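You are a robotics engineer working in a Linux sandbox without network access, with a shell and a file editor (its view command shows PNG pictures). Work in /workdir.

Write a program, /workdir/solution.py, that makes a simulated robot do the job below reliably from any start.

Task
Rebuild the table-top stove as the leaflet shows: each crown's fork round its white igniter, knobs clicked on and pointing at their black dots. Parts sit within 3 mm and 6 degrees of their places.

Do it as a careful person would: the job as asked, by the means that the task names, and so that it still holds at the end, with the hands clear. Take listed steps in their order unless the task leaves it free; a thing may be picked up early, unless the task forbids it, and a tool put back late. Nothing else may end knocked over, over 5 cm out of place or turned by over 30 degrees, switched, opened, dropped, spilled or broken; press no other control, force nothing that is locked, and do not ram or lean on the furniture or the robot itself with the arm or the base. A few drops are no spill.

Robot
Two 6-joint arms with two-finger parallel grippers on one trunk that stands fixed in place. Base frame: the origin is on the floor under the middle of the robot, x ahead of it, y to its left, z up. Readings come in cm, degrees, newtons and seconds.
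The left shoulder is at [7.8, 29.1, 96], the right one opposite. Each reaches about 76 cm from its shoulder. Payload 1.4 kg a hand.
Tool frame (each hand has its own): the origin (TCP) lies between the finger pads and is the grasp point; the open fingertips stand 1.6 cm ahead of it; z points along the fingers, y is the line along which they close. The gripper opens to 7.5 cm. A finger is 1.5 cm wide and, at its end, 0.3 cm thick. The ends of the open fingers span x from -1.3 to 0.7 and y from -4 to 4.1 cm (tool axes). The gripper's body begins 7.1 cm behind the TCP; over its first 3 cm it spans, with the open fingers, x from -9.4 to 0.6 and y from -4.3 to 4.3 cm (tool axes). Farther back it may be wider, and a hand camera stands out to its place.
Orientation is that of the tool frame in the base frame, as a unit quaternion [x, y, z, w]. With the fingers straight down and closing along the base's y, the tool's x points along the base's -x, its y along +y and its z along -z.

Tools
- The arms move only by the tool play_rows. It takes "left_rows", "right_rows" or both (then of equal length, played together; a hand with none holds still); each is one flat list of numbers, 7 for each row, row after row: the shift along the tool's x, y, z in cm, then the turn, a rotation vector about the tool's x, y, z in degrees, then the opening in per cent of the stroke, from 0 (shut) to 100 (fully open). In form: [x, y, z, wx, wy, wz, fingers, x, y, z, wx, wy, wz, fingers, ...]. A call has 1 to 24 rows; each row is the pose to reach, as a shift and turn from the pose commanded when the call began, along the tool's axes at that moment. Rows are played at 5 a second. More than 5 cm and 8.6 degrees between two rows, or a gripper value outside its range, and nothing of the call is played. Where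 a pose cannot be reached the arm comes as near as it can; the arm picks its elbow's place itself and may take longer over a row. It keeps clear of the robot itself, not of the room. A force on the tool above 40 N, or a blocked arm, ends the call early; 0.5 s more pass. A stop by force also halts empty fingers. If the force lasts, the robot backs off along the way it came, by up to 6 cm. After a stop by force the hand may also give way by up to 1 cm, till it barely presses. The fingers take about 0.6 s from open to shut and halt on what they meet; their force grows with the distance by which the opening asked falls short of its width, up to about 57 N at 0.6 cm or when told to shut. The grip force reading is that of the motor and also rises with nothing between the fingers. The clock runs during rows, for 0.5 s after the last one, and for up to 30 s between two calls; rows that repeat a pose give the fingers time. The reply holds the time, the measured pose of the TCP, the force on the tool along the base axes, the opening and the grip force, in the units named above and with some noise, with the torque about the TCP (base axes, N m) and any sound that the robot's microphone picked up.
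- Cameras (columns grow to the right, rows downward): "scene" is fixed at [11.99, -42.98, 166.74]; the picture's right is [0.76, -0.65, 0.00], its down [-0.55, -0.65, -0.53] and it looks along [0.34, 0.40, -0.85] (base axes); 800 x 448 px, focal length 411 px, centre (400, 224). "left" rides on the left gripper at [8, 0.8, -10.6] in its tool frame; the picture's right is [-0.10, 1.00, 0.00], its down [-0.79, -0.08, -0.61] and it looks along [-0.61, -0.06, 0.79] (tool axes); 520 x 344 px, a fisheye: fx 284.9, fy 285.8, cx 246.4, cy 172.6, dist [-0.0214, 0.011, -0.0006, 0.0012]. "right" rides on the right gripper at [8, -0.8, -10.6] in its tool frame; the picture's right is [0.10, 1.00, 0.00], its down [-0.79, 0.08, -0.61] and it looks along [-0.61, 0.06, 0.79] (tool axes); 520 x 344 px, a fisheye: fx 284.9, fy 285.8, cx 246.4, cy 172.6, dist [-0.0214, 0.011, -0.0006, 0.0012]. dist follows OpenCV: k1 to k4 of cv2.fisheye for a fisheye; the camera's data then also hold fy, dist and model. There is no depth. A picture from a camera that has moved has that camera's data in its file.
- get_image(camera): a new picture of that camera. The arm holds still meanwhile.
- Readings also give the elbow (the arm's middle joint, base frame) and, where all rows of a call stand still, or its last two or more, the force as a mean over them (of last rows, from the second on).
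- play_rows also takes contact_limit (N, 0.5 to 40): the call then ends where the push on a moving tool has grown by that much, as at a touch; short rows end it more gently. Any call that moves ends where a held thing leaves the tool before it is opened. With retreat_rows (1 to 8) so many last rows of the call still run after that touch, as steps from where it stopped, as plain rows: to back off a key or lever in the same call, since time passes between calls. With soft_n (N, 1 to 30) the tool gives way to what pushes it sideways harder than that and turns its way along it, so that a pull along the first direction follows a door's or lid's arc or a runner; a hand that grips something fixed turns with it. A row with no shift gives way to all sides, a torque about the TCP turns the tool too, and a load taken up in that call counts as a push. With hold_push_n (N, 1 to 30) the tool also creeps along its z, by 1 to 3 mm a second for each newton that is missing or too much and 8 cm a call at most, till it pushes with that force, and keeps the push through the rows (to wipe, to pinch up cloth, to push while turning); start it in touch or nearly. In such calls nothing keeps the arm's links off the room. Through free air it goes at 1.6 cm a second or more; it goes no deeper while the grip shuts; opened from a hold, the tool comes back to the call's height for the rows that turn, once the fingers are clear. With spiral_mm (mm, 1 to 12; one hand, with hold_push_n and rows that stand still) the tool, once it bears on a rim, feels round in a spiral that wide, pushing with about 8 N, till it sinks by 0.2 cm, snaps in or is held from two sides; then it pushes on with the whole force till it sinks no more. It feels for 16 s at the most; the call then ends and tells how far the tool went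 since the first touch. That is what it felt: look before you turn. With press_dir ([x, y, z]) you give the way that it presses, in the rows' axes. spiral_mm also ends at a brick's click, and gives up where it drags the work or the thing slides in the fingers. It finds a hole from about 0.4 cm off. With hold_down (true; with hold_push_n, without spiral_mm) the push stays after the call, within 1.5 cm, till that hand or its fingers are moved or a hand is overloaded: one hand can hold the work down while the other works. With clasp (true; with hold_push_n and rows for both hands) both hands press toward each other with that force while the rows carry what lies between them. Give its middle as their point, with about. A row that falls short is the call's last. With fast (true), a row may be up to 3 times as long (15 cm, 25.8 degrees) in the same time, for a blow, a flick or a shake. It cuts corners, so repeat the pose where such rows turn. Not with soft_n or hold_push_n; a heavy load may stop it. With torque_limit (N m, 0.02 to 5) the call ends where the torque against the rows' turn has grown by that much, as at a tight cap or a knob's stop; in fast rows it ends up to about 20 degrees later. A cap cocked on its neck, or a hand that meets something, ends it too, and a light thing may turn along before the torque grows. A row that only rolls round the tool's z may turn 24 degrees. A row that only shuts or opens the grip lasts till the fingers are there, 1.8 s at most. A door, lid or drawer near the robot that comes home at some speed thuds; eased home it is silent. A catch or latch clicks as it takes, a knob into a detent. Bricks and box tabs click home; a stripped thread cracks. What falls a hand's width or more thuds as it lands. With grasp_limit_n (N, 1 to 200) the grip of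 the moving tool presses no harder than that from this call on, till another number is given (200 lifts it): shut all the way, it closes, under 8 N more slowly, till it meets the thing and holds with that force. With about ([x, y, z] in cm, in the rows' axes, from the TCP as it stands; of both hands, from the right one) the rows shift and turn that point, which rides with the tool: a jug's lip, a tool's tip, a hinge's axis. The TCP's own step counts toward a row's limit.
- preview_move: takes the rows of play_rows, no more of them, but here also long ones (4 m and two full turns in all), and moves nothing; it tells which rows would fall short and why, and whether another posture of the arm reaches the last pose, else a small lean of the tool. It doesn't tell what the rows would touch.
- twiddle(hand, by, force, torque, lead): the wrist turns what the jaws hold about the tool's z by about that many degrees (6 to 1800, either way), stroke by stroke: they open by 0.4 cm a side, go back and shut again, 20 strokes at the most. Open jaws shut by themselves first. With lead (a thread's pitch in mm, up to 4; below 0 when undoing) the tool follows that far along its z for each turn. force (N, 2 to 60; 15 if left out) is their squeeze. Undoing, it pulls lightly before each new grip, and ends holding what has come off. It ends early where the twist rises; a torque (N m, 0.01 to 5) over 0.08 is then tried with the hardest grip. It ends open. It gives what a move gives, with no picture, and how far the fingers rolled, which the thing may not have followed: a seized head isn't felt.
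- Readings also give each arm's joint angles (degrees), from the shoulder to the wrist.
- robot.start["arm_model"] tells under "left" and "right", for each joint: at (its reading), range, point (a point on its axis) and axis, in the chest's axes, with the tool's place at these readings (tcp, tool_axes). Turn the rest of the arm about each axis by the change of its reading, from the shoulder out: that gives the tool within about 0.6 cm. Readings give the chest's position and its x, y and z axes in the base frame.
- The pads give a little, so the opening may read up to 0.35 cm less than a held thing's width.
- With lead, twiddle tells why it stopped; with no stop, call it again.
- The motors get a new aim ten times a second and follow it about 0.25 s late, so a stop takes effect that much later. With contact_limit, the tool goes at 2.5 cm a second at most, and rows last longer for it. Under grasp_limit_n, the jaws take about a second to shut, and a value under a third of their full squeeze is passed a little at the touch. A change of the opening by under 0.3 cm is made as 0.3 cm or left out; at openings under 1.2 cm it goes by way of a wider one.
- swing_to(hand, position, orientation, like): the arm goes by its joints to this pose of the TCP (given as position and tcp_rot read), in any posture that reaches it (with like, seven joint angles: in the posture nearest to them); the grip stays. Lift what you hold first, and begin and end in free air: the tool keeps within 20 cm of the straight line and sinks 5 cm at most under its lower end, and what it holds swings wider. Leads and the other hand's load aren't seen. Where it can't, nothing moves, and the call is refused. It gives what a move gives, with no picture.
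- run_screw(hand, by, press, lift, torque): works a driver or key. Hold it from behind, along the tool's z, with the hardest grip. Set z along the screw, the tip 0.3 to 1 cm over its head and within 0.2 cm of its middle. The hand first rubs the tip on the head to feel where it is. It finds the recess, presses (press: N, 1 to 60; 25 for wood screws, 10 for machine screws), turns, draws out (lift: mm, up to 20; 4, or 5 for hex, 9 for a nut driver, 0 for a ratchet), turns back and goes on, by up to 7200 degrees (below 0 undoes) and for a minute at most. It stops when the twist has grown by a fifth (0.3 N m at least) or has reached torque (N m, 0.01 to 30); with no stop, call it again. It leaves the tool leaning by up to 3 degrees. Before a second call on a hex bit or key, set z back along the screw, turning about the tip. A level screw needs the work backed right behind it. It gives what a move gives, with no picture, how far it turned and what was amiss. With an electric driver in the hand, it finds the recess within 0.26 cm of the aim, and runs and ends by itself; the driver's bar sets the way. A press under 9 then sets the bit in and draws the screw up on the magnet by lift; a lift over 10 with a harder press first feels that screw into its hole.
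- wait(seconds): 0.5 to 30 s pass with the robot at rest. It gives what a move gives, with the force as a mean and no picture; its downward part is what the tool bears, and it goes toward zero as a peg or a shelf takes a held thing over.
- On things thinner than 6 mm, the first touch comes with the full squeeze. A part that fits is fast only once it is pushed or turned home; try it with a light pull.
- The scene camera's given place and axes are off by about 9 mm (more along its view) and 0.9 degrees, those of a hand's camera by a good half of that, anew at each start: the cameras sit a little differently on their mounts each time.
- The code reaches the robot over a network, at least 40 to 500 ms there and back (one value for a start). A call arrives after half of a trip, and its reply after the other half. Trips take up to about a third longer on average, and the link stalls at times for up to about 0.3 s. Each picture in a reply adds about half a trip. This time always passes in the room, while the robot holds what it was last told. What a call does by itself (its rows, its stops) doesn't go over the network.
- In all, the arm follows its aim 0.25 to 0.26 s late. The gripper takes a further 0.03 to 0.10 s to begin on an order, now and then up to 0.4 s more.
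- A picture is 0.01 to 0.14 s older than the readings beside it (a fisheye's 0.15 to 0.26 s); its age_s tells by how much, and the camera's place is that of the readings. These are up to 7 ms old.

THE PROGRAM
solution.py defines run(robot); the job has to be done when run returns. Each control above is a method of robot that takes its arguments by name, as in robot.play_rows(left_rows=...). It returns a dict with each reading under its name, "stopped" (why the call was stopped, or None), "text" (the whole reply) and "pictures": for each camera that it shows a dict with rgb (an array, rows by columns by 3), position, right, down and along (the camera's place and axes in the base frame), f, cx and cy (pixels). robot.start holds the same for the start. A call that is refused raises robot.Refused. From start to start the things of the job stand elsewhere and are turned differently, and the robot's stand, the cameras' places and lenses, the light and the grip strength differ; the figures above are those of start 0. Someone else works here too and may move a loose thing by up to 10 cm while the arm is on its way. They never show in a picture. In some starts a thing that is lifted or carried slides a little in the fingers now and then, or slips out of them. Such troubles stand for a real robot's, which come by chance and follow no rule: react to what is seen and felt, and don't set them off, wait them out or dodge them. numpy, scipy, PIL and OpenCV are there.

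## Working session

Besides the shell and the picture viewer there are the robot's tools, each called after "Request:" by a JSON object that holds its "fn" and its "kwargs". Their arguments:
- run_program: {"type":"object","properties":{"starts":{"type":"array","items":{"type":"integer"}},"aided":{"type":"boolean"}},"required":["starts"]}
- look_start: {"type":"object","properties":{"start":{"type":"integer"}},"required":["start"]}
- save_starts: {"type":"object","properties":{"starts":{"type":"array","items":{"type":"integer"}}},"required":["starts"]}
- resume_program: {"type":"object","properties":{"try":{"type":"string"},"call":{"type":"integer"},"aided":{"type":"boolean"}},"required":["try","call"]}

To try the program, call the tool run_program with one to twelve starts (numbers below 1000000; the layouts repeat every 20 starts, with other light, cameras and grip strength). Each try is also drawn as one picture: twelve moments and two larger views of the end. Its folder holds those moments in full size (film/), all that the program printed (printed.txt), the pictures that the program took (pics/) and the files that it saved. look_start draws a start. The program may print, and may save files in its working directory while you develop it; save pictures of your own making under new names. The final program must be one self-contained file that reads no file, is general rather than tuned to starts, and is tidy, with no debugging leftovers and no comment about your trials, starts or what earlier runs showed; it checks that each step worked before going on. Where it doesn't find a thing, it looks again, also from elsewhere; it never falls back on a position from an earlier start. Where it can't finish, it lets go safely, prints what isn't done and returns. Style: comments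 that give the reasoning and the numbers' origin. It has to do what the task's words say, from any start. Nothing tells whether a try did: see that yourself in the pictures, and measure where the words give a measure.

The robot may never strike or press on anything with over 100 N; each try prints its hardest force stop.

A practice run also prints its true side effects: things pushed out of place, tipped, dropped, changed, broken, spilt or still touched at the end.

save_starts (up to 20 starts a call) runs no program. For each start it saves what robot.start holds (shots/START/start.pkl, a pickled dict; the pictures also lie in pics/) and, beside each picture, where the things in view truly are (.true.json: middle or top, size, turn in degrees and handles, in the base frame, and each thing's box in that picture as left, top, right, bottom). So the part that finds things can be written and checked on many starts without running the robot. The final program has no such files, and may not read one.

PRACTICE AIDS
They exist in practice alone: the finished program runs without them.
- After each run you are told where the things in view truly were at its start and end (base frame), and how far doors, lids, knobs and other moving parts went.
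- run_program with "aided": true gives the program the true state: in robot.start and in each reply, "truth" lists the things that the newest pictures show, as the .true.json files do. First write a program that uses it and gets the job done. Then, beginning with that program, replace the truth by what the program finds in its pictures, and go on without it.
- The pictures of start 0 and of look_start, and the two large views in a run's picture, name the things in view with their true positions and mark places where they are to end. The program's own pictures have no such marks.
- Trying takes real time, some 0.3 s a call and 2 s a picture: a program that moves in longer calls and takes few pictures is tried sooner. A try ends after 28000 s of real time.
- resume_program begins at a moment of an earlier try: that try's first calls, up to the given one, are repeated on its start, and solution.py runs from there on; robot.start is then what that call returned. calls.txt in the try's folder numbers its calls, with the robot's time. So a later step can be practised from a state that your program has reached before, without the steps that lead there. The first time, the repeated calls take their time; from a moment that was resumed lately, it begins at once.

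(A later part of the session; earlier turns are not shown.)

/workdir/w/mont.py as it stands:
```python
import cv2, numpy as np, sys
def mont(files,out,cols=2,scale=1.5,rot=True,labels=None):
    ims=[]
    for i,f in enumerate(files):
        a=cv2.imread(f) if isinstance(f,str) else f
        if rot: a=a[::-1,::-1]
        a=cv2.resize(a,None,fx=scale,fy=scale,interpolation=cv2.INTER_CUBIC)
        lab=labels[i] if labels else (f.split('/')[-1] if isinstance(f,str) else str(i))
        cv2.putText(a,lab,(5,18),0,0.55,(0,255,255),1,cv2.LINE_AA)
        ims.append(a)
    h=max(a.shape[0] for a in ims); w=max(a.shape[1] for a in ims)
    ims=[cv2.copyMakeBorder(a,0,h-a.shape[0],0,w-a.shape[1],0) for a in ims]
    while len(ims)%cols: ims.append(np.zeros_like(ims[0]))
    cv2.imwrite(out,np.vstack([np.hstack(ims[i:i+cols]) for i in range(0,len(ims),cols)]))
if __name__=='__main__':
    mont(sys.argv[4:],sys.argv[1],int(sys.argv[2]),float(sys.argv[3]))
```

View /workdir/w/a.png

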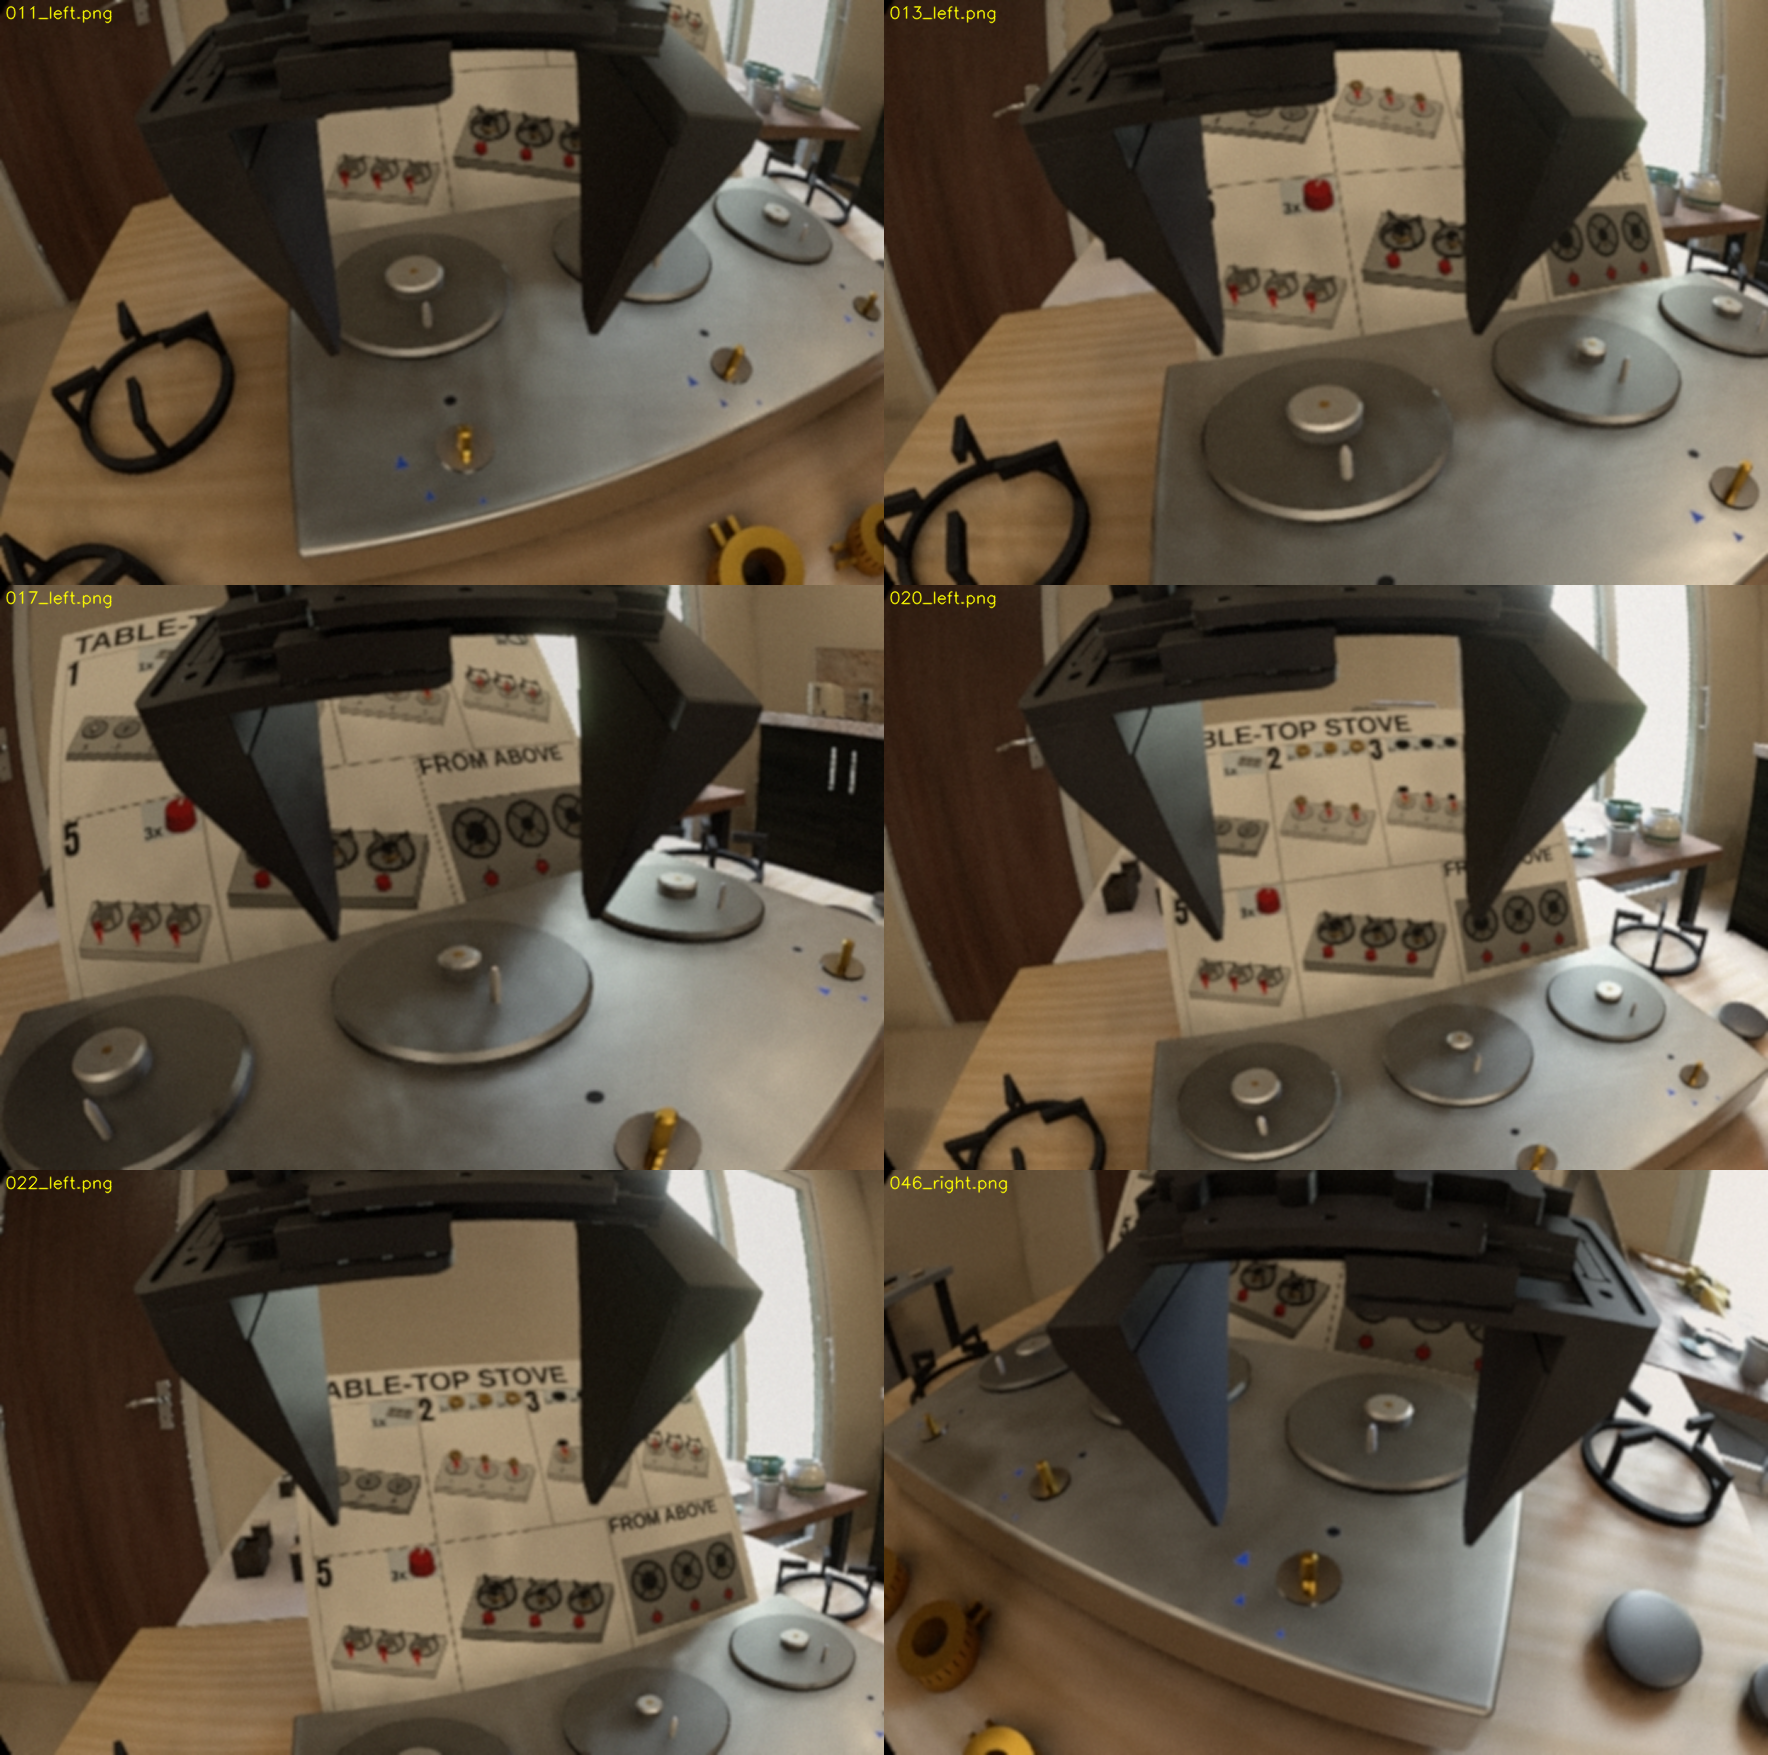

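View /workdir/w/b.png

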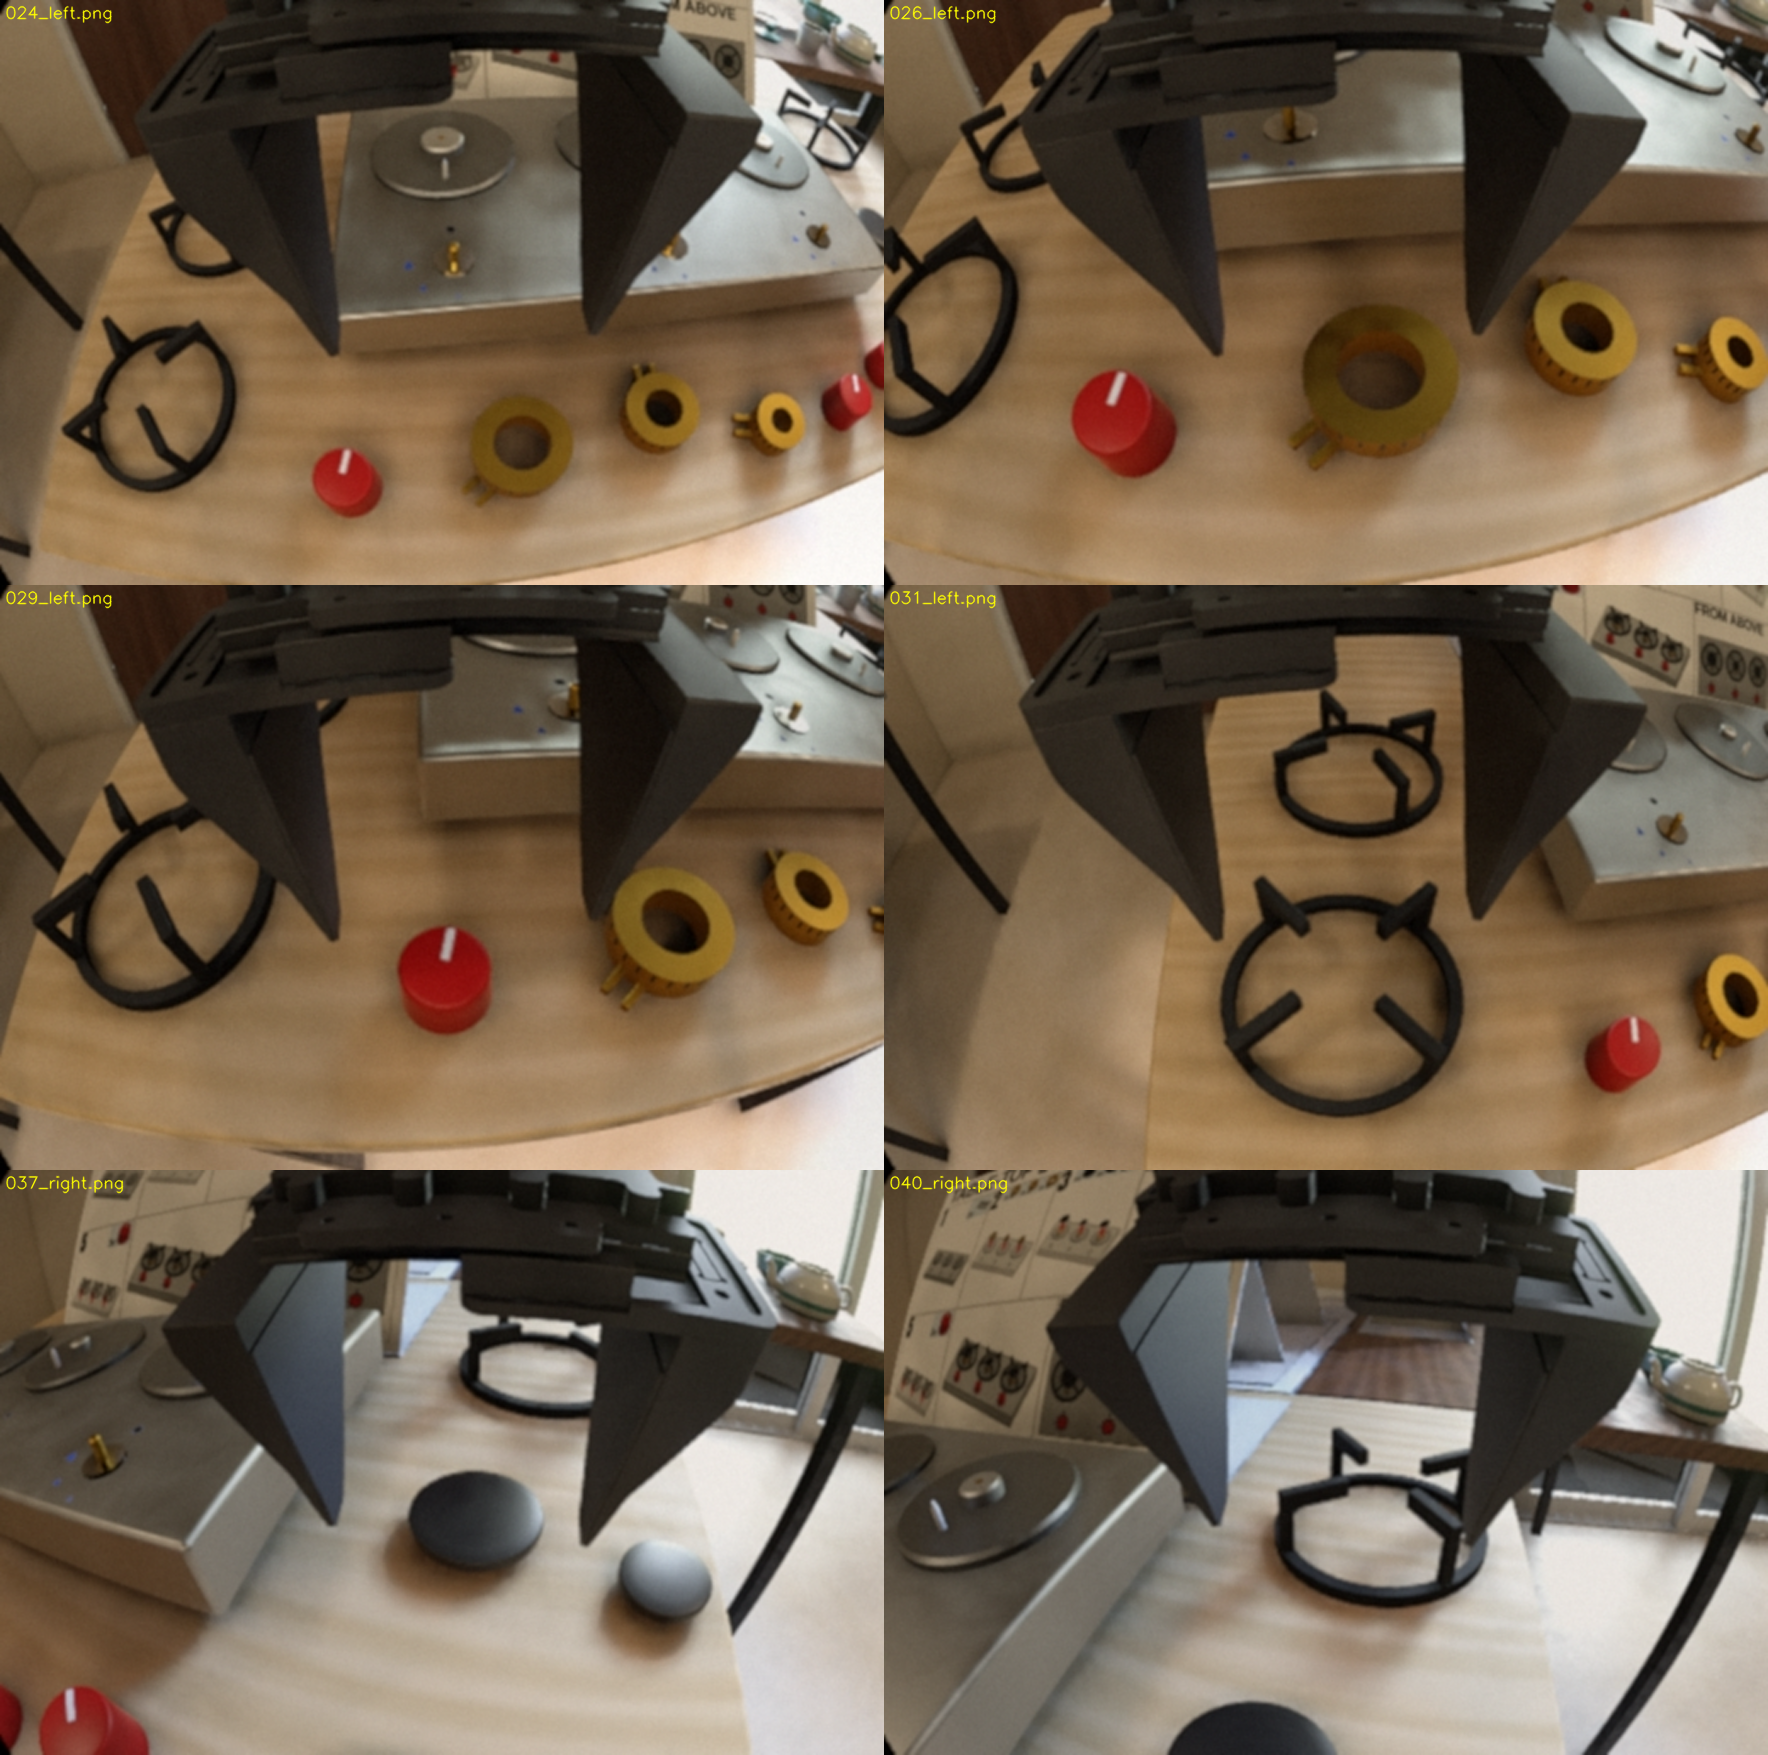

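```bash
cd /workdir; cat > w/cam.py <<'EOF'
import numpy as np, json, cv2
from scipy.spatial.transform import Rotation as R
np.set_printoptions(precision=2,suppress=True,linewidth=200)
def load(path):
    p=json.load(open(path+'.json')); p['rgb']=cv2.imread(path+'.png')[:,:,::-1].copy(); return p
def pose(p):
    M=np.array([p['right'],p['down'],p['along']]).T
    return R.from_matrix(M).as_matrix(),np.array(p['position'],float)
def proj(p,Rc,tc,X):
    Y=(np.asarray(X,float)-tc)@Rc
    if 'dist' not in p: return np.stack([p['f']*Y[...,0]/Y[...,2]+p['cx'],p['f']*Y[...,1]/Y[...,2]+p['cy']],-1)
    r=np.hypot(Y[...,0],Y[...,1])+1e-12; th=np.arctan2(r,Y[...,2]); k=p['dist']; t2=th*th
    d=th*(1+t2*(k[0]+t2*(k[1]+t2*(k[2]+t2*k[3]))))/r
    return np.stack([p['f']*Y[...,0]*d+p['cx'],p['fy']*Y[...,1]*d+p['cy']],-1)
EOF
cat > w/ba1.py <<'EOF'
from cam import *
from scipy.optimize import least_squares
A={'011_left':((0,0),dict(jL=(413,271),itL=(426,303),ibL=(428,326),dL=(450,400),sL=(463,429),wL=(466,451),dM=(704,333),sM=(738,349),wM=(731,367),jR=(778,211),dR=(842,286),sR=(874,294),wR=(866,308),cFL=(301,553),aL=(402,463),bL=(430,496),eL=(483,501),aM=(692,381),bM=(724,403),eM=(759,402))),
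'013_left':((884,0),dict(jL=(1324,404),itL=(1346,446),ibL=(1347,479),jM=(1593,345),itM=(1625,358),ibM=(1622,381),jR=(1728,303),dM=(1693,453),dL=(1386,581),sM=(1747,465),wM=(1734,488),cBL=(1166,367),aM=(1696,517),bM=(1738,537))),
'017_left':((0,585),dict(jL=(106,1050),itL=(89,1101),ibL=(105,1137),jM=(459,956),itM=(495,966),ibM=(496,1002),jR=(678,879),itR=(722,885),ibR=(720,907),dM=(594,1096),dR=(797,949),sM=(666,1116),wM=(657,1142),sR=(847,942),wR=(843,966),aR=(824,991),bR=(864,998))),
'020_left':((884,585),dict(jL=(1255,1083),itL=(1260,1117),ibL=(1263,1133),jM=(1459,1038),jR=(1610,989),dM=(1514,1132),dR=(1670,1056),wR=(1694,1076),cBL=(1155,1041))),
'046_right':((884,1170),dict(jR=(1389,1405),itR=(1371,1427),ibR=(1371,1450),dR=(1333,1531),sR=(1309,1557),wR=(1309,1580),aR=(1242,1559),bR=(1240,1600),eR=(1280,1633),cFR=(1491,1712),dM=(1082,1455),sM=(1043,1464),wM=(1050,1481),dL=(961,1411),wL=(934,1429)))}
P0=dict(pitch=14,bx=3.5,jz=1.5,iL=3.4,iM=2.5,iR=3,itz=1.8,ibz=0.5,dx=-5,sx=-7.5,sz=2,wz=0.1,ax=-7.5,ay=2.5,bbx=-9.5,by=1.5,ex=-10,ey=-0.5)
names=list(P0)
def pt(n,P):
    if n[0]=='c': return [{'F':-11,'B':11}[n[1]],{'L':21.5,'R':-21.5}[n[2]],0]
    y={'L':1,'M':0,'R':-1}[n[-1]]*P['pitch']; k=n[:-1]
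    return dict(j=[P['bx'],y,P['jz']],it=[P['bx']-P['i'+n[-1]],y,P['itz']],ib=[P['bx']-P['i'+n[-1]],y,P['ibz']],d=[P['dx'],y,0],s=[P['sx'],y,P['sz']],w=[P['sx'],y,P['wz']],a=[P['ax'],y+P['ay'],0],b=[P['bbx'],y+P['by'],0],e=[P['ex'],y+P['ey'],0])[k]
pics={k:load('../runs/003_start0/pics/'+k) for k in A}
def res(x):
    P=dict(zip(names,x)); out=[]
    for i,(k,(off,d)) in enumerate(A.items()):
        Rc,tc=pose(pics[k]); c=x[len(names)+6*i:][:6]
        Rc=R.from_rotvec(c[:3]).as_matrix()@Rc; tc=tc+c[3:]-[60.2,2.3,78.5]
        for n,uv in d.items():
            u=np.array([519,343])-((np.array(uv)-off+0.5)/1.7-0.5)
            out+=list(proj(pics[k],Rc,tc,pt(n,P))-u)
    return np.array(out)
x=np.r_[[P0[n] for n in names],np.zeros(6*len(A))]
r=least_squares(res,x,loss='soft_l1')
print({n:round(float(v),2) for n,v in zip(names,r.x)}, np.sqrt(np.mean(r.fun**2)))
for i,k in enumerate(A):
    c=r.x[len(names)+6*i:][:6]; print(k,np.degrees(c[:3]),c[3:])
EOF
cd w; python3 ba1.py
```

```text
{'pitch': 14.15, 'bx': 2.9, 'jz': 1.56, 'iL': 3.57, 'iM': 2.59, 'iR': 3.02, 'itz': 2.11, 'ibz': 0.7, 'dx': -5.07, 'sx': -7.71, 'sz': 1.24, 'wz': 0.04, 'ax': -7.78, 'ay': 2.76, 'bbx': -9.57, 'by': 1.95, 'ex': -10.32, 'ey': 0.03} 0.5431991997627605
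011_left [0.43 0.11 0.12] [-0.58  0.09 -0.09]
013_left [-0.45  0.08 -0.38] [-0.55  0.19  0.09]
017_left [0.73 0.09 0.23] [-0.43  0.48 -0.29]
020_left [-0.16 -0.87 -0.34] [-0.58  0.19 -0.36]
046_right [-1.46  4.16  3.6 ] [ 0.48 -1.72  0.47]
```

```bash
cd /workdir; cat > w/xlib.py <<'EOF'
import numpy as np, pickle, time
from scipy.spatial.transform import Rotation as R
np.set_printoptions(precision=2,suppress=True,linewidth=200)
DOWN=np.diag([-1.,1,-1])
def ori(head,tilt):
    return R.from_euler('ZY',[head,-tilt],degrees=True).as_matrix()@DOWN
LOG=[]
class H:
    def __init__(s,robot,n):
        s.robot=robot; s.n=n; s.upd(robot.start); s.cp=s.p.copy(); s.cR=s.R.copy(); s.op=100
    def upd(s,r):
        n=s.n; s.r=r; s.p=np.array(r[n+'_position']); s.R=R.from_quat(r[n+'_tcp_rot']).as_matrix(); s.q=np.array(r[n+'_joint angles']); s.w=r[n+'_width']; s.F=np.array(r[n+'_ft_force'])
    def swing(s,p,Rm,tag=''):
        r=s.robot.swing_to(hand=s.n,position=[float(x) for x in p],orientation=[float(x) for x in R.from_matrix(Rm).as_quat()])
        s.upd(r); s.cp=np.array(p,float); s.cR=Rm; s.note(tag)
    def note(s,tag):
        LOG.append(dict(tag=tag,hand=s.n,cp=s.cp.copy(),cR=s.cR.copy(),r={k:v for k,v in s.r.items() if k!='pictures'}))
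    def go(s,p=None,Rm=None,op=None,step=2.,hold=0,tag='',**kw):
        p=s.cp if p is None else np.array(p,float); Rm=s.cR if Rm is None else Rm
        if op is not None: s.op=op
        d=s.cR.T@(p-s.cp); w=np.degrees(R.from_matrix(s.cR.T@Rm).as_rotvec())
        n=int(max(1,np.ceil(np.linalg.norm(d)/step),np.ceil(np.linalg.norm(w)/7)))
        n=min(n,24-hold)
        rows=[]
        for f in list(np.arange(1,n+1)/n)+[1]*hold: rows+=[*map(float,d*f),*map(float,w*f),float(s.op)]
        r=s.robot.play_rows(**{s.n+'_rows':rows},**kw); s.upd(r)
        if r['stopped']:
            print('STOP',tag,r['stopped'],s.p,s.F); s.cp=s.p.copy(); s.cR=s.R.copy()
        else: s.cp=p; s.cR=Rm
        s.note(tag); return r
    def pic(s,tag='',wait=True):
        if wait: s.upd(s.robot.wait(seconds=0.5))
        r=s.robot.get_image(camera=s.n); p=r['pictures'][s.n]
        LOG.append(dict(tag=tag,hand=s.n,pic=p,truth=r.get('truth'),r={k:v for k,v in s.r.items() if k!='pictures'})); return p
    def show(s,tag):
        print(tag,'t',s.r['time'],'p',s.p,'cmd-p',s.cp-s.p,'F',s.F,'w',s.w,'g',s.r[s.n+'_grip_force'])
def truth(robot,name):
    return [t for t in robot.start['truth'] if t['name']==name]
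def run(robot):
    try: main(robot)
    finally: pickle.dump(LOG,open('log.pkl','wb'))
EOF
cat > w/e2.py <<'EOF'
def main(robot):
    L=H(robot,'left'); Rr=H(robot,'right')
    L.swing([50,12,95],ori(-15,30)); L.swing([61,14,85],ori(-15,35)); L.pic('base')
    p0=L.cp.copy()
    for ax in range(3):
        for k in list(range(1,7))+list(range(5,-7,-1))+list(range(-5,1)):
            p=p0.copy(); p[ax]+=0.2*k
            L.go(p,tag=f'step{ax}')
            if k in (6,-6,0,3,-3): L.pic(f'step{ax}',wait=False)
            print(ax,k,L.p-p0,np.degrees(R.from_matrix(L.R@L.cR.T).as_rotvec()),L.q,L.F)
    # stiffness: press on the stove top
    L.go([56,9,84],ori(-15,25)); L.go([56,9,82],op=0,hold=3)
    for z in np.arange(81.6,77,-0.3):
        L.go([56,9,z],hold=2,tag='press'); L.show('press %.1f'%z); print('    ',L.r.get('left_mean force'))
        if L.r['stopped'] or L.F[2]>22: break
    L.pic('pressed')
    L.go([56,9,84]); L.show('up')
    r=L.go([56,9,78],step=0.4,contact_limit=3,tag='touch'); print(r['text'][:700]); L.show('touch')
    L.go(L.cp,hold=2); L.show('stay')
    L.go(L.cp+[0,0,3],op=100,hold=2); L.show('up')
EOF
cat w/xlib.py w/e2.py > solution.py
```

```text
(no output)
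```

Request:
{"fn": "run_program", "kwargs": {"starts": [0], "aided": true}}

```text
start 0: the program ran to its end; ended at 91 s after 124 calls; force stops 0; side effects: none; picture: runs/004_start0/film.png
truly, at the start (base frame, cm): table-top stove middle [60.2, 2.3, 77.4], turned -90.0 degrees; large burner crown middle [42.0, 14.1, 74.8], turned -141.0 degrees; large burner disc middle [56.8, -27.7, 74.6], turned -79.0 degrees; pan support middle [63.3, 34.8, 76.1], turned 157.0 degrees; small burner crown middle [40.8, -2.6, 74.8], turned 164.0 degrees; small burner disc middle [54.3, -35.8, 74.6], turned 89.0 degrees; pan support middle [72.9, -30.4, 76.1], turned -98.0 degrees; medium burner crown middle [43.7, 5.0, 74.8], turned 89.0 degrees; medium burner disc middle [43.0, -26.6, 74.6], turned -151.0 degrees; pan support middle [46.4, 37.1, 76.1], turned -97.0 degrees; red stove knob middle [41.0, 23.2, 75.2], turned -104.0 degrees; red stove knob middle [40.6, -10.1, 75.2], turned -109.0 degrees; red stove knob middle [42.5, -16.7, 75.2], turned -49.0 degrees
truly, at the end (base frame, cm): table-top stove middle [60.2, 2.3, 77.4], turned -90.0 degrees; large burner crown middle [42.0, 14.1, 74.8], turned -141.0 degrees; large burner disc middle [56.8, -27.7, 74.6], turned -79.0 degrees; pan support middle [63.3, 34.8, 76.1], turned 157.0 degrees; small burner crown middle [40.8, -2.6, 74.8], turned 164.0 degrees; small burner disc middle [54.3, -35.8, 74.6], turned 89.0 degrees; pan support middle [72.9, -30.4, 76.1], turned -98.0 degrees; medium burner crown middle [43.7, 5.0, 74.8], turned 89.0 degrees; medium burner disc middle [43.0, -26.6, 74.6], turned -151.0 degrees; pan support middle [46.4, 37.1, 76.1], turned -97.0 degrees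; red stove knob middle [41.0, 23.2, 75.2], turned -104.0 degrees; red stove knob middle [40.6, -10.1, 75.2], turned -109.0 degrees; red stove knob middle [42.5, -16.7, 75.2], turned -49.0 degrees; leaflet middle [83.1, 1.2, 87.3], turned -91.0 degrees
, 1.77]
press 79.8 t 73.3 p [56.11  8.85 80.67] cmd-p [-0.11  0.15 -0.87] F [-0.2  0.4  4. ] w 0.0 g 40.3
     [-0.36, 0.09, 3.5]
press 79.5 t 74.5 p [56.13  8.89 80.66] cmd-p [-0.13  0.11 -1.16] F [-0.3 -0.5  4.2] w 0.0 g 40.7
     [-0.42, 0.06, 4.04]
press 79.2 t 75.7 p [56.14  8.89 80.64] cmd-p [-0.14  0.11 -1.44] F [-1.3  1.   5.2] w 0.0 g 40.1
     [-1.39, 0.54, 4.87]
press 78.9 t 76.9 p [56.14  8.88 80.63] cmd-p [-0.14  0.12 -1.73] F [-2.4 -0.5  6.1] w 0.0 g 40.4
     [-2.21, 0.77, 7.38]
press 78.6 t 78.0 p [56.15  8.9  80.61] cmd-p [-0.15  0.1  -2.01] F [-1.6  0.4  8.7] w 0.0 g 40.6
     [-1.82, 0.29, 8.76]
press 78.3 t 79.2 p [56.2   8.89 80.59] cmd-p [-0.2   0.11 -2.29] F [-1.8  0.8  7.9] w 0.0 g 40.4
     [-2.44, 1.24, 8.38]
press 78.0 t 80.4 p [56.21  8.87 80.57] cmd-p [-0.21  0.13 -2.57] F [-2.5  0.9  9.3] w 0.0 g 39.8
     [-3.73, 1.37, 10.72]
press 77.7 t 81.6 p [56.21  8.88 80.55] cmd-p [-0.21  0.12 -2.85] F [-2.8  1.3 10.2] w 0.0 g 40.4
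     [-3.94, 1.42, 10.46]
press 77.4 t 82.8 p [56.24  8.89 80.54] cmd-p [-0.24  0.11 -3.14] F [-3.2  0.1 10.9] w 0.0 g 40.6
     [-2.91, 1.03, 10.64]
press 77.1 t 84.0 p [56.34  8.83 80.53] cmd-p [-0.34  0.17 -3.43] F [-3.9  1.9 10.6] w 0.0 g 40.5
     [-3.5, 1.21, 11.22]
up t 86.5 p [55.71  9.11 83.29] cmd-p [ 0.29 -0.11  0.71] F [-1.5 -0.3 -0.2] w 0.0 g 40.5
STOP touch stopped in row 5 (left hand): the force on the tool changed by as much as was asked; the commanded pose now lies on the row's line, as far along as the tool got [56.09  9.06 83.15] [-1.   0.5 -0.2]
time: 88.0
left_position: [56.09, 9.06, 83.15]
left_tcp_rot: [0.126, 0.968, -0.029, 0.216]
left_ft_force: [-1.0, 0.5, -0.2]
left_ft_torque: [0.02, -0.02, 0.03]
left_width: 0.0
left_grip_force: 41.1
left_joint angles: [23.1, 53.9, 0.0, 60.8, 40.3, 93.4, 7.6]
left_elbow: [27.39, 20.8, 111.61]
right_position: [27.41, -44.42, 97.75]
right_tcp_rot: [-0.001, 1.0, -0.006, 0.001]
right_ft_force: [0.0, -0.8, 1.5]
right_ft_torque: [0.0, -0.01, 0.0]
right_width: 7.49
right_grip_force: 0.1
right_joint angles: [-28.9, 4.7, 0.0, 100.2, 74.6, 90.6, -28.9]
right_elbow: [9.7, -32.01, 122.28]
left joints allow a turn about the tool's z of: [130.0, -110.0]
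chest position: [-0.0, -0.01, 96.0]
chest axes: [[1.0,
touch t 88.0 p [56.09  9.06 83.15] cmd-p [0. 0. 0.] F [-1.   0.5 -0.2] w 0.0 g 41.1
stay t 89.2 p [56.04  8.92 83.11] cmd-p [0.05 0.14 0.04] F [0.  0.  0.2] w 0.0 g 40.5
up t 90.6 p [55.9   9.2  85.63] cmd-p [ 0.19 -0.14  0.52] F [ 1.8 -0.8  0.2] w 7.49 g 0.0
```

```bash
cd /workdir; head -75 $(ls -d runs/*_start0 | tail -1)/printed.txt
```

```text
0 1 [0.17 0.04 0.06] [ 0.04 -0.09  0.32] [16.3 51.2  0.  64.8 29.  90.9  1.2] [-0.3  0.2  0. ]
0 2 [0.43 0.01 0.32] [-0.01 -0.44  0.32] [16.3 51.4  0.  63.8 29.4 90.9  1.2] [-1.5  0.6  0. ]
0 3 [ 0.59 -0.01  0.24] [-0.08 -0.43  0.18] [16.2 52.   0.  63.  29.7 90.9  1.1] [-0.6  1.  -0.1]
0 4 [ 0.83 -0.01  0.27] [-0.08 -0.43  0.18] [16.1 52.5  0.  61.8 30.2 90.8  1. ] [-0.4 -0.1 -0.3]
0 5 [ 1.02 -0.05  0.32] [-0.08 -0.43  0.18] [16.1 53.1  0.  60.7 30.8 90.8  1. ] [-1.5  0.6  0.1]
0 6 [ 1.17 -0.09  0.26] [-0.08 -0.43  0.18] [16.1 53.6  0.  59.9 31.2 90.8  1. ] [-0.9  0.3  0.2]
0 5 [ 1.06 -0.01  0.08] [ 0.07 -0.12  0.2 ] [16.1 53.6  0.  60.3 31.  90.7  0.9] [ 0.5  0.  -0.3]
0 4 [ 0.63  0.07 -0.5 ] [0.18 0.48 0.1 ] [16.1 53.4  0.  61.8 30.4 90.7  1. ] [0.3 0.6 0.2]
0 3 [ 0.47  0.06 -0.5 ] [0.2  0.59 0.09] [16.2 52.9  0.  62.6 30.1 90.7  1. ] [ 1.4 -0.3 -0.3]
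0 2 [ 0.41  0.16 -0.47] [0.18 0.48 0.1 ] [16.1 52.5  0.  63.2 29.7 90.7  0.9] [ 3.8 -0.5 -0.2]
0 1 [ 0.17  0.04 -0.42] [ 0.22  0.48 -0.01] [16.3 52.   0.  64.1 29.4 90.8  1. ] [ 0.7 -1.5  0. ]
0 0 [-0.07  0.03 -0.51] [ 0.22  0.48 -0.01] [16.3 51.5  0.  65.3 28.8 90.8  1. ] [ 2.5 -1.8  0.4]
0 -1 [-0.29  0.16 -0.37] [ 0.22  0.48 -0.01] [16.3 50.7  0.  66.5 28.4 90.7  1. ] [ 1.4 -1.3 -0.3]
0 -2 [-0.49  0.15 -0.44] [ 0.22  0.48 -0.01] [16.3 50.2  0.  67.4 27.9 90.8  1. ] [ 1.   0.1 -0.6]
0 -3 [-0.61  0.16 -0.36] [ 0.25  0.47 -0.12] [16.4 49.9  0.  67.8 27.8 90.8  1. ] [ 1.5 -0.5  0.2]
0 -4 [-0.85  0.16 -0.45] [ 0.25  0.47 -0.12] [16.5 49.3  0.  69.  27.2 90.8  1. ] [ 1.6  0.  -0.4]
0 -5 [-1.05  0.21 -0.31] [ 0.18  0.48 -0.26] [16.5 48.8  0.  69.8 26.9 90.8  1. ] [ 0.3 -0.6 -0.5]
0 -6 [-1.32  0.12 -0.36] [ 0.18  0.48 -0.26] [16.6 48.2  0.  70.9 26.5 90.8  1.1] [1.1 0.3 0.1]
0 -5 [-1.13  0.09 -0.15] [ 0.04  0.25 -0.3 ] [16.6 48.3  0.  70.4 26.6 90.8  1.1] [-0.7  0.4  0.3]
0 -4 [-0.81 -0.04  0.24] [-0.15 -0.35 -0.34] [16.6 48.4  0.  69.5 26.7 90.8  1.1] [ 1.5 -0.3  0.3]
0 -3 [-0.63  0.07  0.2 ] [-0.08 -0.36 -0.2 ] [16.5 48.8  0.  68.8 27.1 90.8  1.1] [-0.7 -0.4 -0.4]
0 -2 [-0.38 -0.01  0.25] [-0.08 -0.36 -0.2 ] [16.5 49.4  0.  67.7 27.6 90.8  1.1] [-1.5  0.4 -0.7]
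0 -1 [-0.12 -0.1   0.27] [-0.08 -0.36 -0.2 ] [16.5 50.1  0.  66.4 28.1 90.8  1.1] [-1.3 -0.1 -0.6]
0 0 [-0.03 -0.06  0.22] [-0.11 -0.36 -0.09] [16.4 50.3  0.  66.1 28.2 90.7  1.1] [-0.9 -0.4  0.2]
1 1 [0.02 0.06 0.25] [-0.11 -0.36 -0.09] [16.3 50.4  0.  65.8 28.4 90.7  1. ] [1.2 0.6 0.1]
1 2 [0.06 0.21 0.22] [-0.14 -0.32  0.03] [16.1 50.4  0.  65.9 28.4 90.7  0.9] [ 0.2 -0.4 -1.1]
1 3 [-0.03  0.4   0.  ] [-0.08 -0.1  -0.09] [15.9 50.4  0.  66.3 28.2 90.6  0.8] [ 0.4 -0.6 -0.9]
1 4 [-0.12  0.64 -0.19] [0.04 0.24 0.06] [15.7 50.4  0.  66.6 28.2 90.4  0.6] [-2.3  0.9  0.2]
1 5 [-0.04  0.81 -0.18] [0.04 0.24 0.06] [15.5 50.4  0.  66.6 28.2 90.3  0.5] [ 0.3 -0.6  0.5]
1 6 [-0.19  1.1  -0.35] [ 0.1   0.38 -0.04] [15.2 50.1  0.  67.4 27.8 90.1  0.2] [ 4.  -0.6 -0.2]
1 5 [-0.24  1.   -0.44] [ 0.11  0.49 -0.05] [15.4 50.2  0.  67.4 27.9 90.2  0.3] [ 0.1 -0.9 -0.2]
1 4 [ 0.04  0.85 -0.01] [-0.08 -0.1  -0.09] [15.4 50.2  0.  66.6 28.  90.2  0.3] [-2.1 -0.2  0.6]
1 3 [0.05 0.79 0.08] [-0.09 -0.21 -0.08] [15.5 50.2  0.  66.5 28.1 90.2  0.3] [-0.5 -0.2 -0.2]
1 2 [0.12 0.53 0.16] [-0.07 -0.33 -0.18] [15.7 50.3  0.  66.1 28.2 90.2  0.4] [-0.8  0.4 -0.4]
1 1 [0.06 0.36 0.19] [-0.14 -0.24 -0.35] [15.9 50.3  0.  66.1 28.2 90.3  0.5] [ 0.2 -0.2 -0.2]
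1 0 [0.11 0.11 0.31] [-0.15 -0.35 -0.34] [16.1 50.5  0.  65.4 28.6 90.4  0.7] [ 0.5 -0.2 -0.6]
1 -1 [ 0.08 -0.09  0.22] [-0.17 -0.2  -0.22] [16.3 50.7  0.  65.3 28.7 90.5  0.9] [-2.9  1.1  1. ]
1 -2 [ 0.08 -0.23  0.25] [-0.14 -0.24 -0.35] [16.5 50.8  0.  65.  28.9 90.6  1. ] [-1.3  1.2 -0.7]
1 -3 [ 0.01 -0.5   0.22] [-0.14 -0.24 -0.35] [16.8 50.9  0.  65.  28.8 90.8  1.3] [-1.   0.   0.7]
1 -4 [ 0.04 -0.61  0.29] [-0.15 -0.35 -0.34] [16.9 51.   0.  64.7 29.  90.9  1.3] [-3.4  0.8  0.1]
1 -5 [ 0.08 -0.94  0.26] [-0.15 -0.35 -0.34] [17.3 51.2  0.  64.3 29.1 91.1  1.6] [-0.9  0.7 -1. ]
1 -6 [ 0.14 -0.99  0.21] [-0.23 -0.34 -0.48] [17.3 51.5  0.  63.9 29.2 91.1  1.6] [-1.   1.1 -0.8]
1 -5 [ 0.15 -0.98  0.24] [-0.23 -0.34 -0.48] [17.3 51.5  0.  63.9 29.2 91.   1.6] [-0.5  0.1  0. ]
1 -4 [-0.05 -0.85 -0.08] [-0.1   0.01 -0.34] [17.2 51.4  0.  64.5 29.  91.   1.6] [ 1.4 -0.2  0. ]
1 -3 [ 0.   -0.69 -0.14] [-0.09  0.15 -0.33] [17.1 51.5  0.  64.5 29.  91.   1.5] [-1.7  1.2  0.3]
1 -2 [-0.14 -0.57 -0.36] [ 0.    0.25 -0.19] [17.  51.4  0.  65.1 28.8 91.   1.5] [ 1.4  0.3 -0.2]
1 -1 [-0.12 -0.4  -0.39] [ 0.1   0.38 -0.04] [16.8 51.4  0.  65.1 28.8 91.   1.4] [ 0.2  0.1 -0.1]
1 0 [-0.23 -0.07 -0.52] [ 0.11  0.49 -0.05] [16.5 51.2  0.  65.8 28.5 90.9  1.3] [ 1.6 -0.4 -0.5]
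2 1 [-0.25 -0.02 -0.5 ] [ 0.12  0.6  -0.05] [16.5 51.2  0.  65.8 28.7 90.9  1.2] [-0.4  0.9 -0.5]
2 2 [-0.23 -0.05 -0.38] [ 0.12  0.6  -0.05] [16.5 51.2  0.  65.4 29.  90.9  1.2] [-0.7  0.1 -0.8]
2 3 [-0.21 -0.03 -0.16] [ 0.22  0.48 -0.01] [16.5 51.   0.  65.3 29.2 90.9  1.2] [ 0.1 -0.1 -0.8]
2 4 [-0.24 -0.04  0.09] [ 0.22  0.48 -0.01] [16.5 50.8  0.  65.1 29.6 90.9  1.2] [-0.6 -0.8  0.2]
2 5 [-0.19  0.03  0.2 ] [ 0.22  0.48 -0.01] [16.4 50.8  0.  64.9 29.9 90.9  1.2] [-0.2  0.5  0.8]
2 6 [-0.12  0.02  0.53] [ 0.22  0.48 -0.01] [16.4 50.7  0.  64.2 30.6 90.8  1.1] [ 0.   0.1 -0.9]
2 5 [-0.14 -0.03  0.48] [ 0.22  0.48 -0.01] [16.5 50.7  0.  64.3 30.5 90.9  1.2] [ 1.6 -1.5 -0.4]
2 4 [-0.08 -0.03  0.49] [0.17 0.37 0.1 ] [16.4 50.8  0.  64.3 30.4 90.9  1.2] [1.1 0.  0.7]
2 3 [-0.12  0.01  0.28] [0.17 0.37 0.1 ] [16.4 50.8  0.  64.7 29.9 90.9  1.2] [ 0.7 -0.2 -0.3]
2 2 [-0.1   0.02  0.14] [ 0.08  0.24 -0.05] [16.4 50.8  0.  65.1 29.4 90.8  1.1] [ 0.1 -0.5 -0.8]
2 1 [-0.18 -0.03 -0.05] [0.15 0.23 0.09] [16.4 50.8  0.  65.6 29.  90.9  1.2] [ 1.2 -1.   0.4]
2 0 [-0.14  0.01 -0.07] [ 0.08  0.24 -0.05] [16.4 50.8  0.  65.6 28.9 90.8  1.1] [-0.7  0.9  0.4]
2 -1 [ 0.    0.01 -0.06] [ 0.03 -0.12 -0.05] [16.4 50.8  0.  65.7 28.4 90.8  1.1] [-0.5  1.3  0.8]
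2 -2 [-0.11 -0.02 -0.28] [0.01 0.03 0.07] [16.4 50.8  0.  66.1 28.1 90.9  1.2] [ 0.6 -0.1 -0.9]
2 -3 [-0.08 -0.04 -0.37] [-0.   -0.11  0.06] [16.4 50.8  0.  66.4 27.7 90.9  1.2] [-0.1 -0.1  0.1]
2 -4 [-0.01 -0.08 -0.36] [-0.13 -0.21  0.03] [16.5 50.8  0.  66.5 27.4 90.9  1.2] [0.6 0.4 0.5]
2 -5 [-0.05 -0.06 -0.65] [-0.13 -0.21  0.03] [16.5 50.8  0.  67.1 26.8 90.9  1.2] [0.6 0.1 0. ]
2 -6 [-0.11 -0.05 -0.8 ] [-0.13 -0.21  0.03] [16.5 51.   0.  67.1 26.8 90.9  1.2] [ 0.1  0.5 -0.1]
2 -5 [-0.06 -0.03 -0.79] [-0.13 -0.21  0.03] [16.4 51.   0.  67.  26.7 90.9  1.2] [-1.1  0.1  0.1]
2 -4 [ 0.02 -0.03 -0.65] [-0.13 -0.21  0.03] [16.4 51.1  0.  66.7 27.  90.9  1.2] [-1.  -0.3 -0.3]
2 -3 [-0.02 -0.01 -0.63] [-0.13 -0.21  0.03] [16.4 51.   0.  66.7 27.1 90.9  1.2] [ 0.8 -0.8  1.1]
2 -2 [-0.12  0.06 -0.69] [ 0.06  0.13 -0.05] [16.4 51.   0.  66.7 27.4 90.8  1.1] [ 0.6 -0.3 -0.4]
2 -1 [ 0.    0.03 -0.36] [-0.   -0.11  0.06] [16.3 51.   0.  66.  27.9 90.8  1.1] [ 0.6 -0.4 -0.9]
2 0 [-0.12  0.06 -0.35] [0.15 0.23 0.09] [16.4 51.   0.  65.9 28.4 90.8  1.1] [-0.9  0.2  0.1]
press 81.6 t 66.3 p [55.98  8.9  81.88] cmd-p [ 0.02  0.1  -0.28] F [0.7 0.8 1. ] w 0.0 g 40.7
     [-0.2, -0.2, 0.19]
press 81.3 t 67.4 p [56.05  8.9  81.75] cmd-p [-0.05  0.1  -0.45] F [-0.5  0.1  0.5] w 0.0 g 40.0
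```

```bash
cd /workdir; cat > w/e3.py <<'EOF'
def campose(h,c,Rm):
    return np.array(c)-Rm@np.array([8,0.8 if h=='left' else -0.8,-10.6])
def main(robot):
    L=H(robot,'left'); Rr=H(robot,'right')
    E=np.array([0.5,-0.15,0.2])
    L.swing([50,16,95],ori(0,30))
    # spindle close
    L.go(campose('left',[48.3,16.4,84.5],ori(0,38))+E,ori(0,38)); L.pic('spindle')
    L.go(campose('left',[48.8,20.5,84],ori(-50,40))+E,ori(-50,40)); L.pic('spindle2')
    L.go(campose('left',[50,11,84],ori(40,40))+E,ori(40,40)); L.pic('spindle3')
    L.go(campose('left',[54.5,17,85],ori(-5,52))+E,ori(-5,52)); L.pic('boss')
    L.go([50,16,92],ori(0,20))
    L.go([38,5,88],ori(0,0))
    Rr.swing([36,-25,95],ori(45,20)); Rr.go([36,-8,92],ori(90,30)); Rr.pic('side')
    Rr.go([34,-4,95],ori(90,30)); Rr.pic('side2')
    Rr.go([36,-12,92],ori(90,30))
    # knob
    def grab(p,Rm,tag):
        L.go(np.array(p)+[0,0,5],Rm,op=100); L.go(np.array(p)+[0,0,2],step=1); L.go(np.array(p),step=0.5,hold=2); L.go(L.cp+np.array(p)-L.p,hold=1); L.pic(tag+'pre')
        L.go(op=0,hold=3,grasp_limit_n=25); L.show(tag); L.pic(tag+'shut'); cp=L.cp.copy()
        L.go(L.cp+[0,0,8],step=1); L.pic(tag+'up'); return cp
    for name,xy,z in (('knob',(41,23.2),76.3),('crown',(42,14.1),76.0)):
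        cp=grab(np.r_[xy,z]+E,ori(0,0),name)
        L.go([38,15,92]); L.go([38,8,92],ori(-90,0)); L.go([38,2,92],ori(-90,70)); 
        Rr.go([38,-8,98],ori(90,35)); Rr.pic(name+'under')
        Rr.go([38,-4,99],ori(90,35)); Rr.pic(name+'under2')
        Rr.go([36,-14,96],ori(90,30))
        L.go([38,8,92],ori(-90,0)); L.go([38,15,92],ori(0,0)); L.go(cp+[0,0,4]); L.go(cp,step=0.5,hold=1); L.go(op=100,hold=3); L.go(cp+[0,0,8])
    # does the stove slide? finger between plate and ... push the side
    L.go([52,28,86],ori(0,25),op=0); L.go([54,27,77.5],step=1); 
    for y in np.arange(26,21.4,-0.5):
        L.go([54,y,77.5],hold=2); L.show('push %.1f'%y)
    L.go([54,27,77.5]); L.go([50,27,90])
EOF
cat w/xlib.py w/e3.py > solution.py
cat > w/lg.py <<'EOF'
import pickle,glob,sys,numpy as np
from mont import mont
def last(s=None): return sorted(glob.glob('/workdir/runs/*_start'+('*' if s is None else str(s))))[-1]
def log(d=None): return pickle.load(open((d or last())+'/log.pkl','rb'))
if __name__=='__main__':
    L=[e for e in log() if 'pic' in e]; tags=sys.argv[4:]
    if not tags: print([e['tag'] for e in L])
    S=[e for t in tags for e in L if e['tag']==t] if tags else L
    mont([e['pic']['rgb'][:,:,::-1].copy() for e in S],sys.argv[1],int(sys.argv[2]),float(sys.argv[3]),labels=[e['tag'] for e in S])
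EOF
```

```text
(no output)
```

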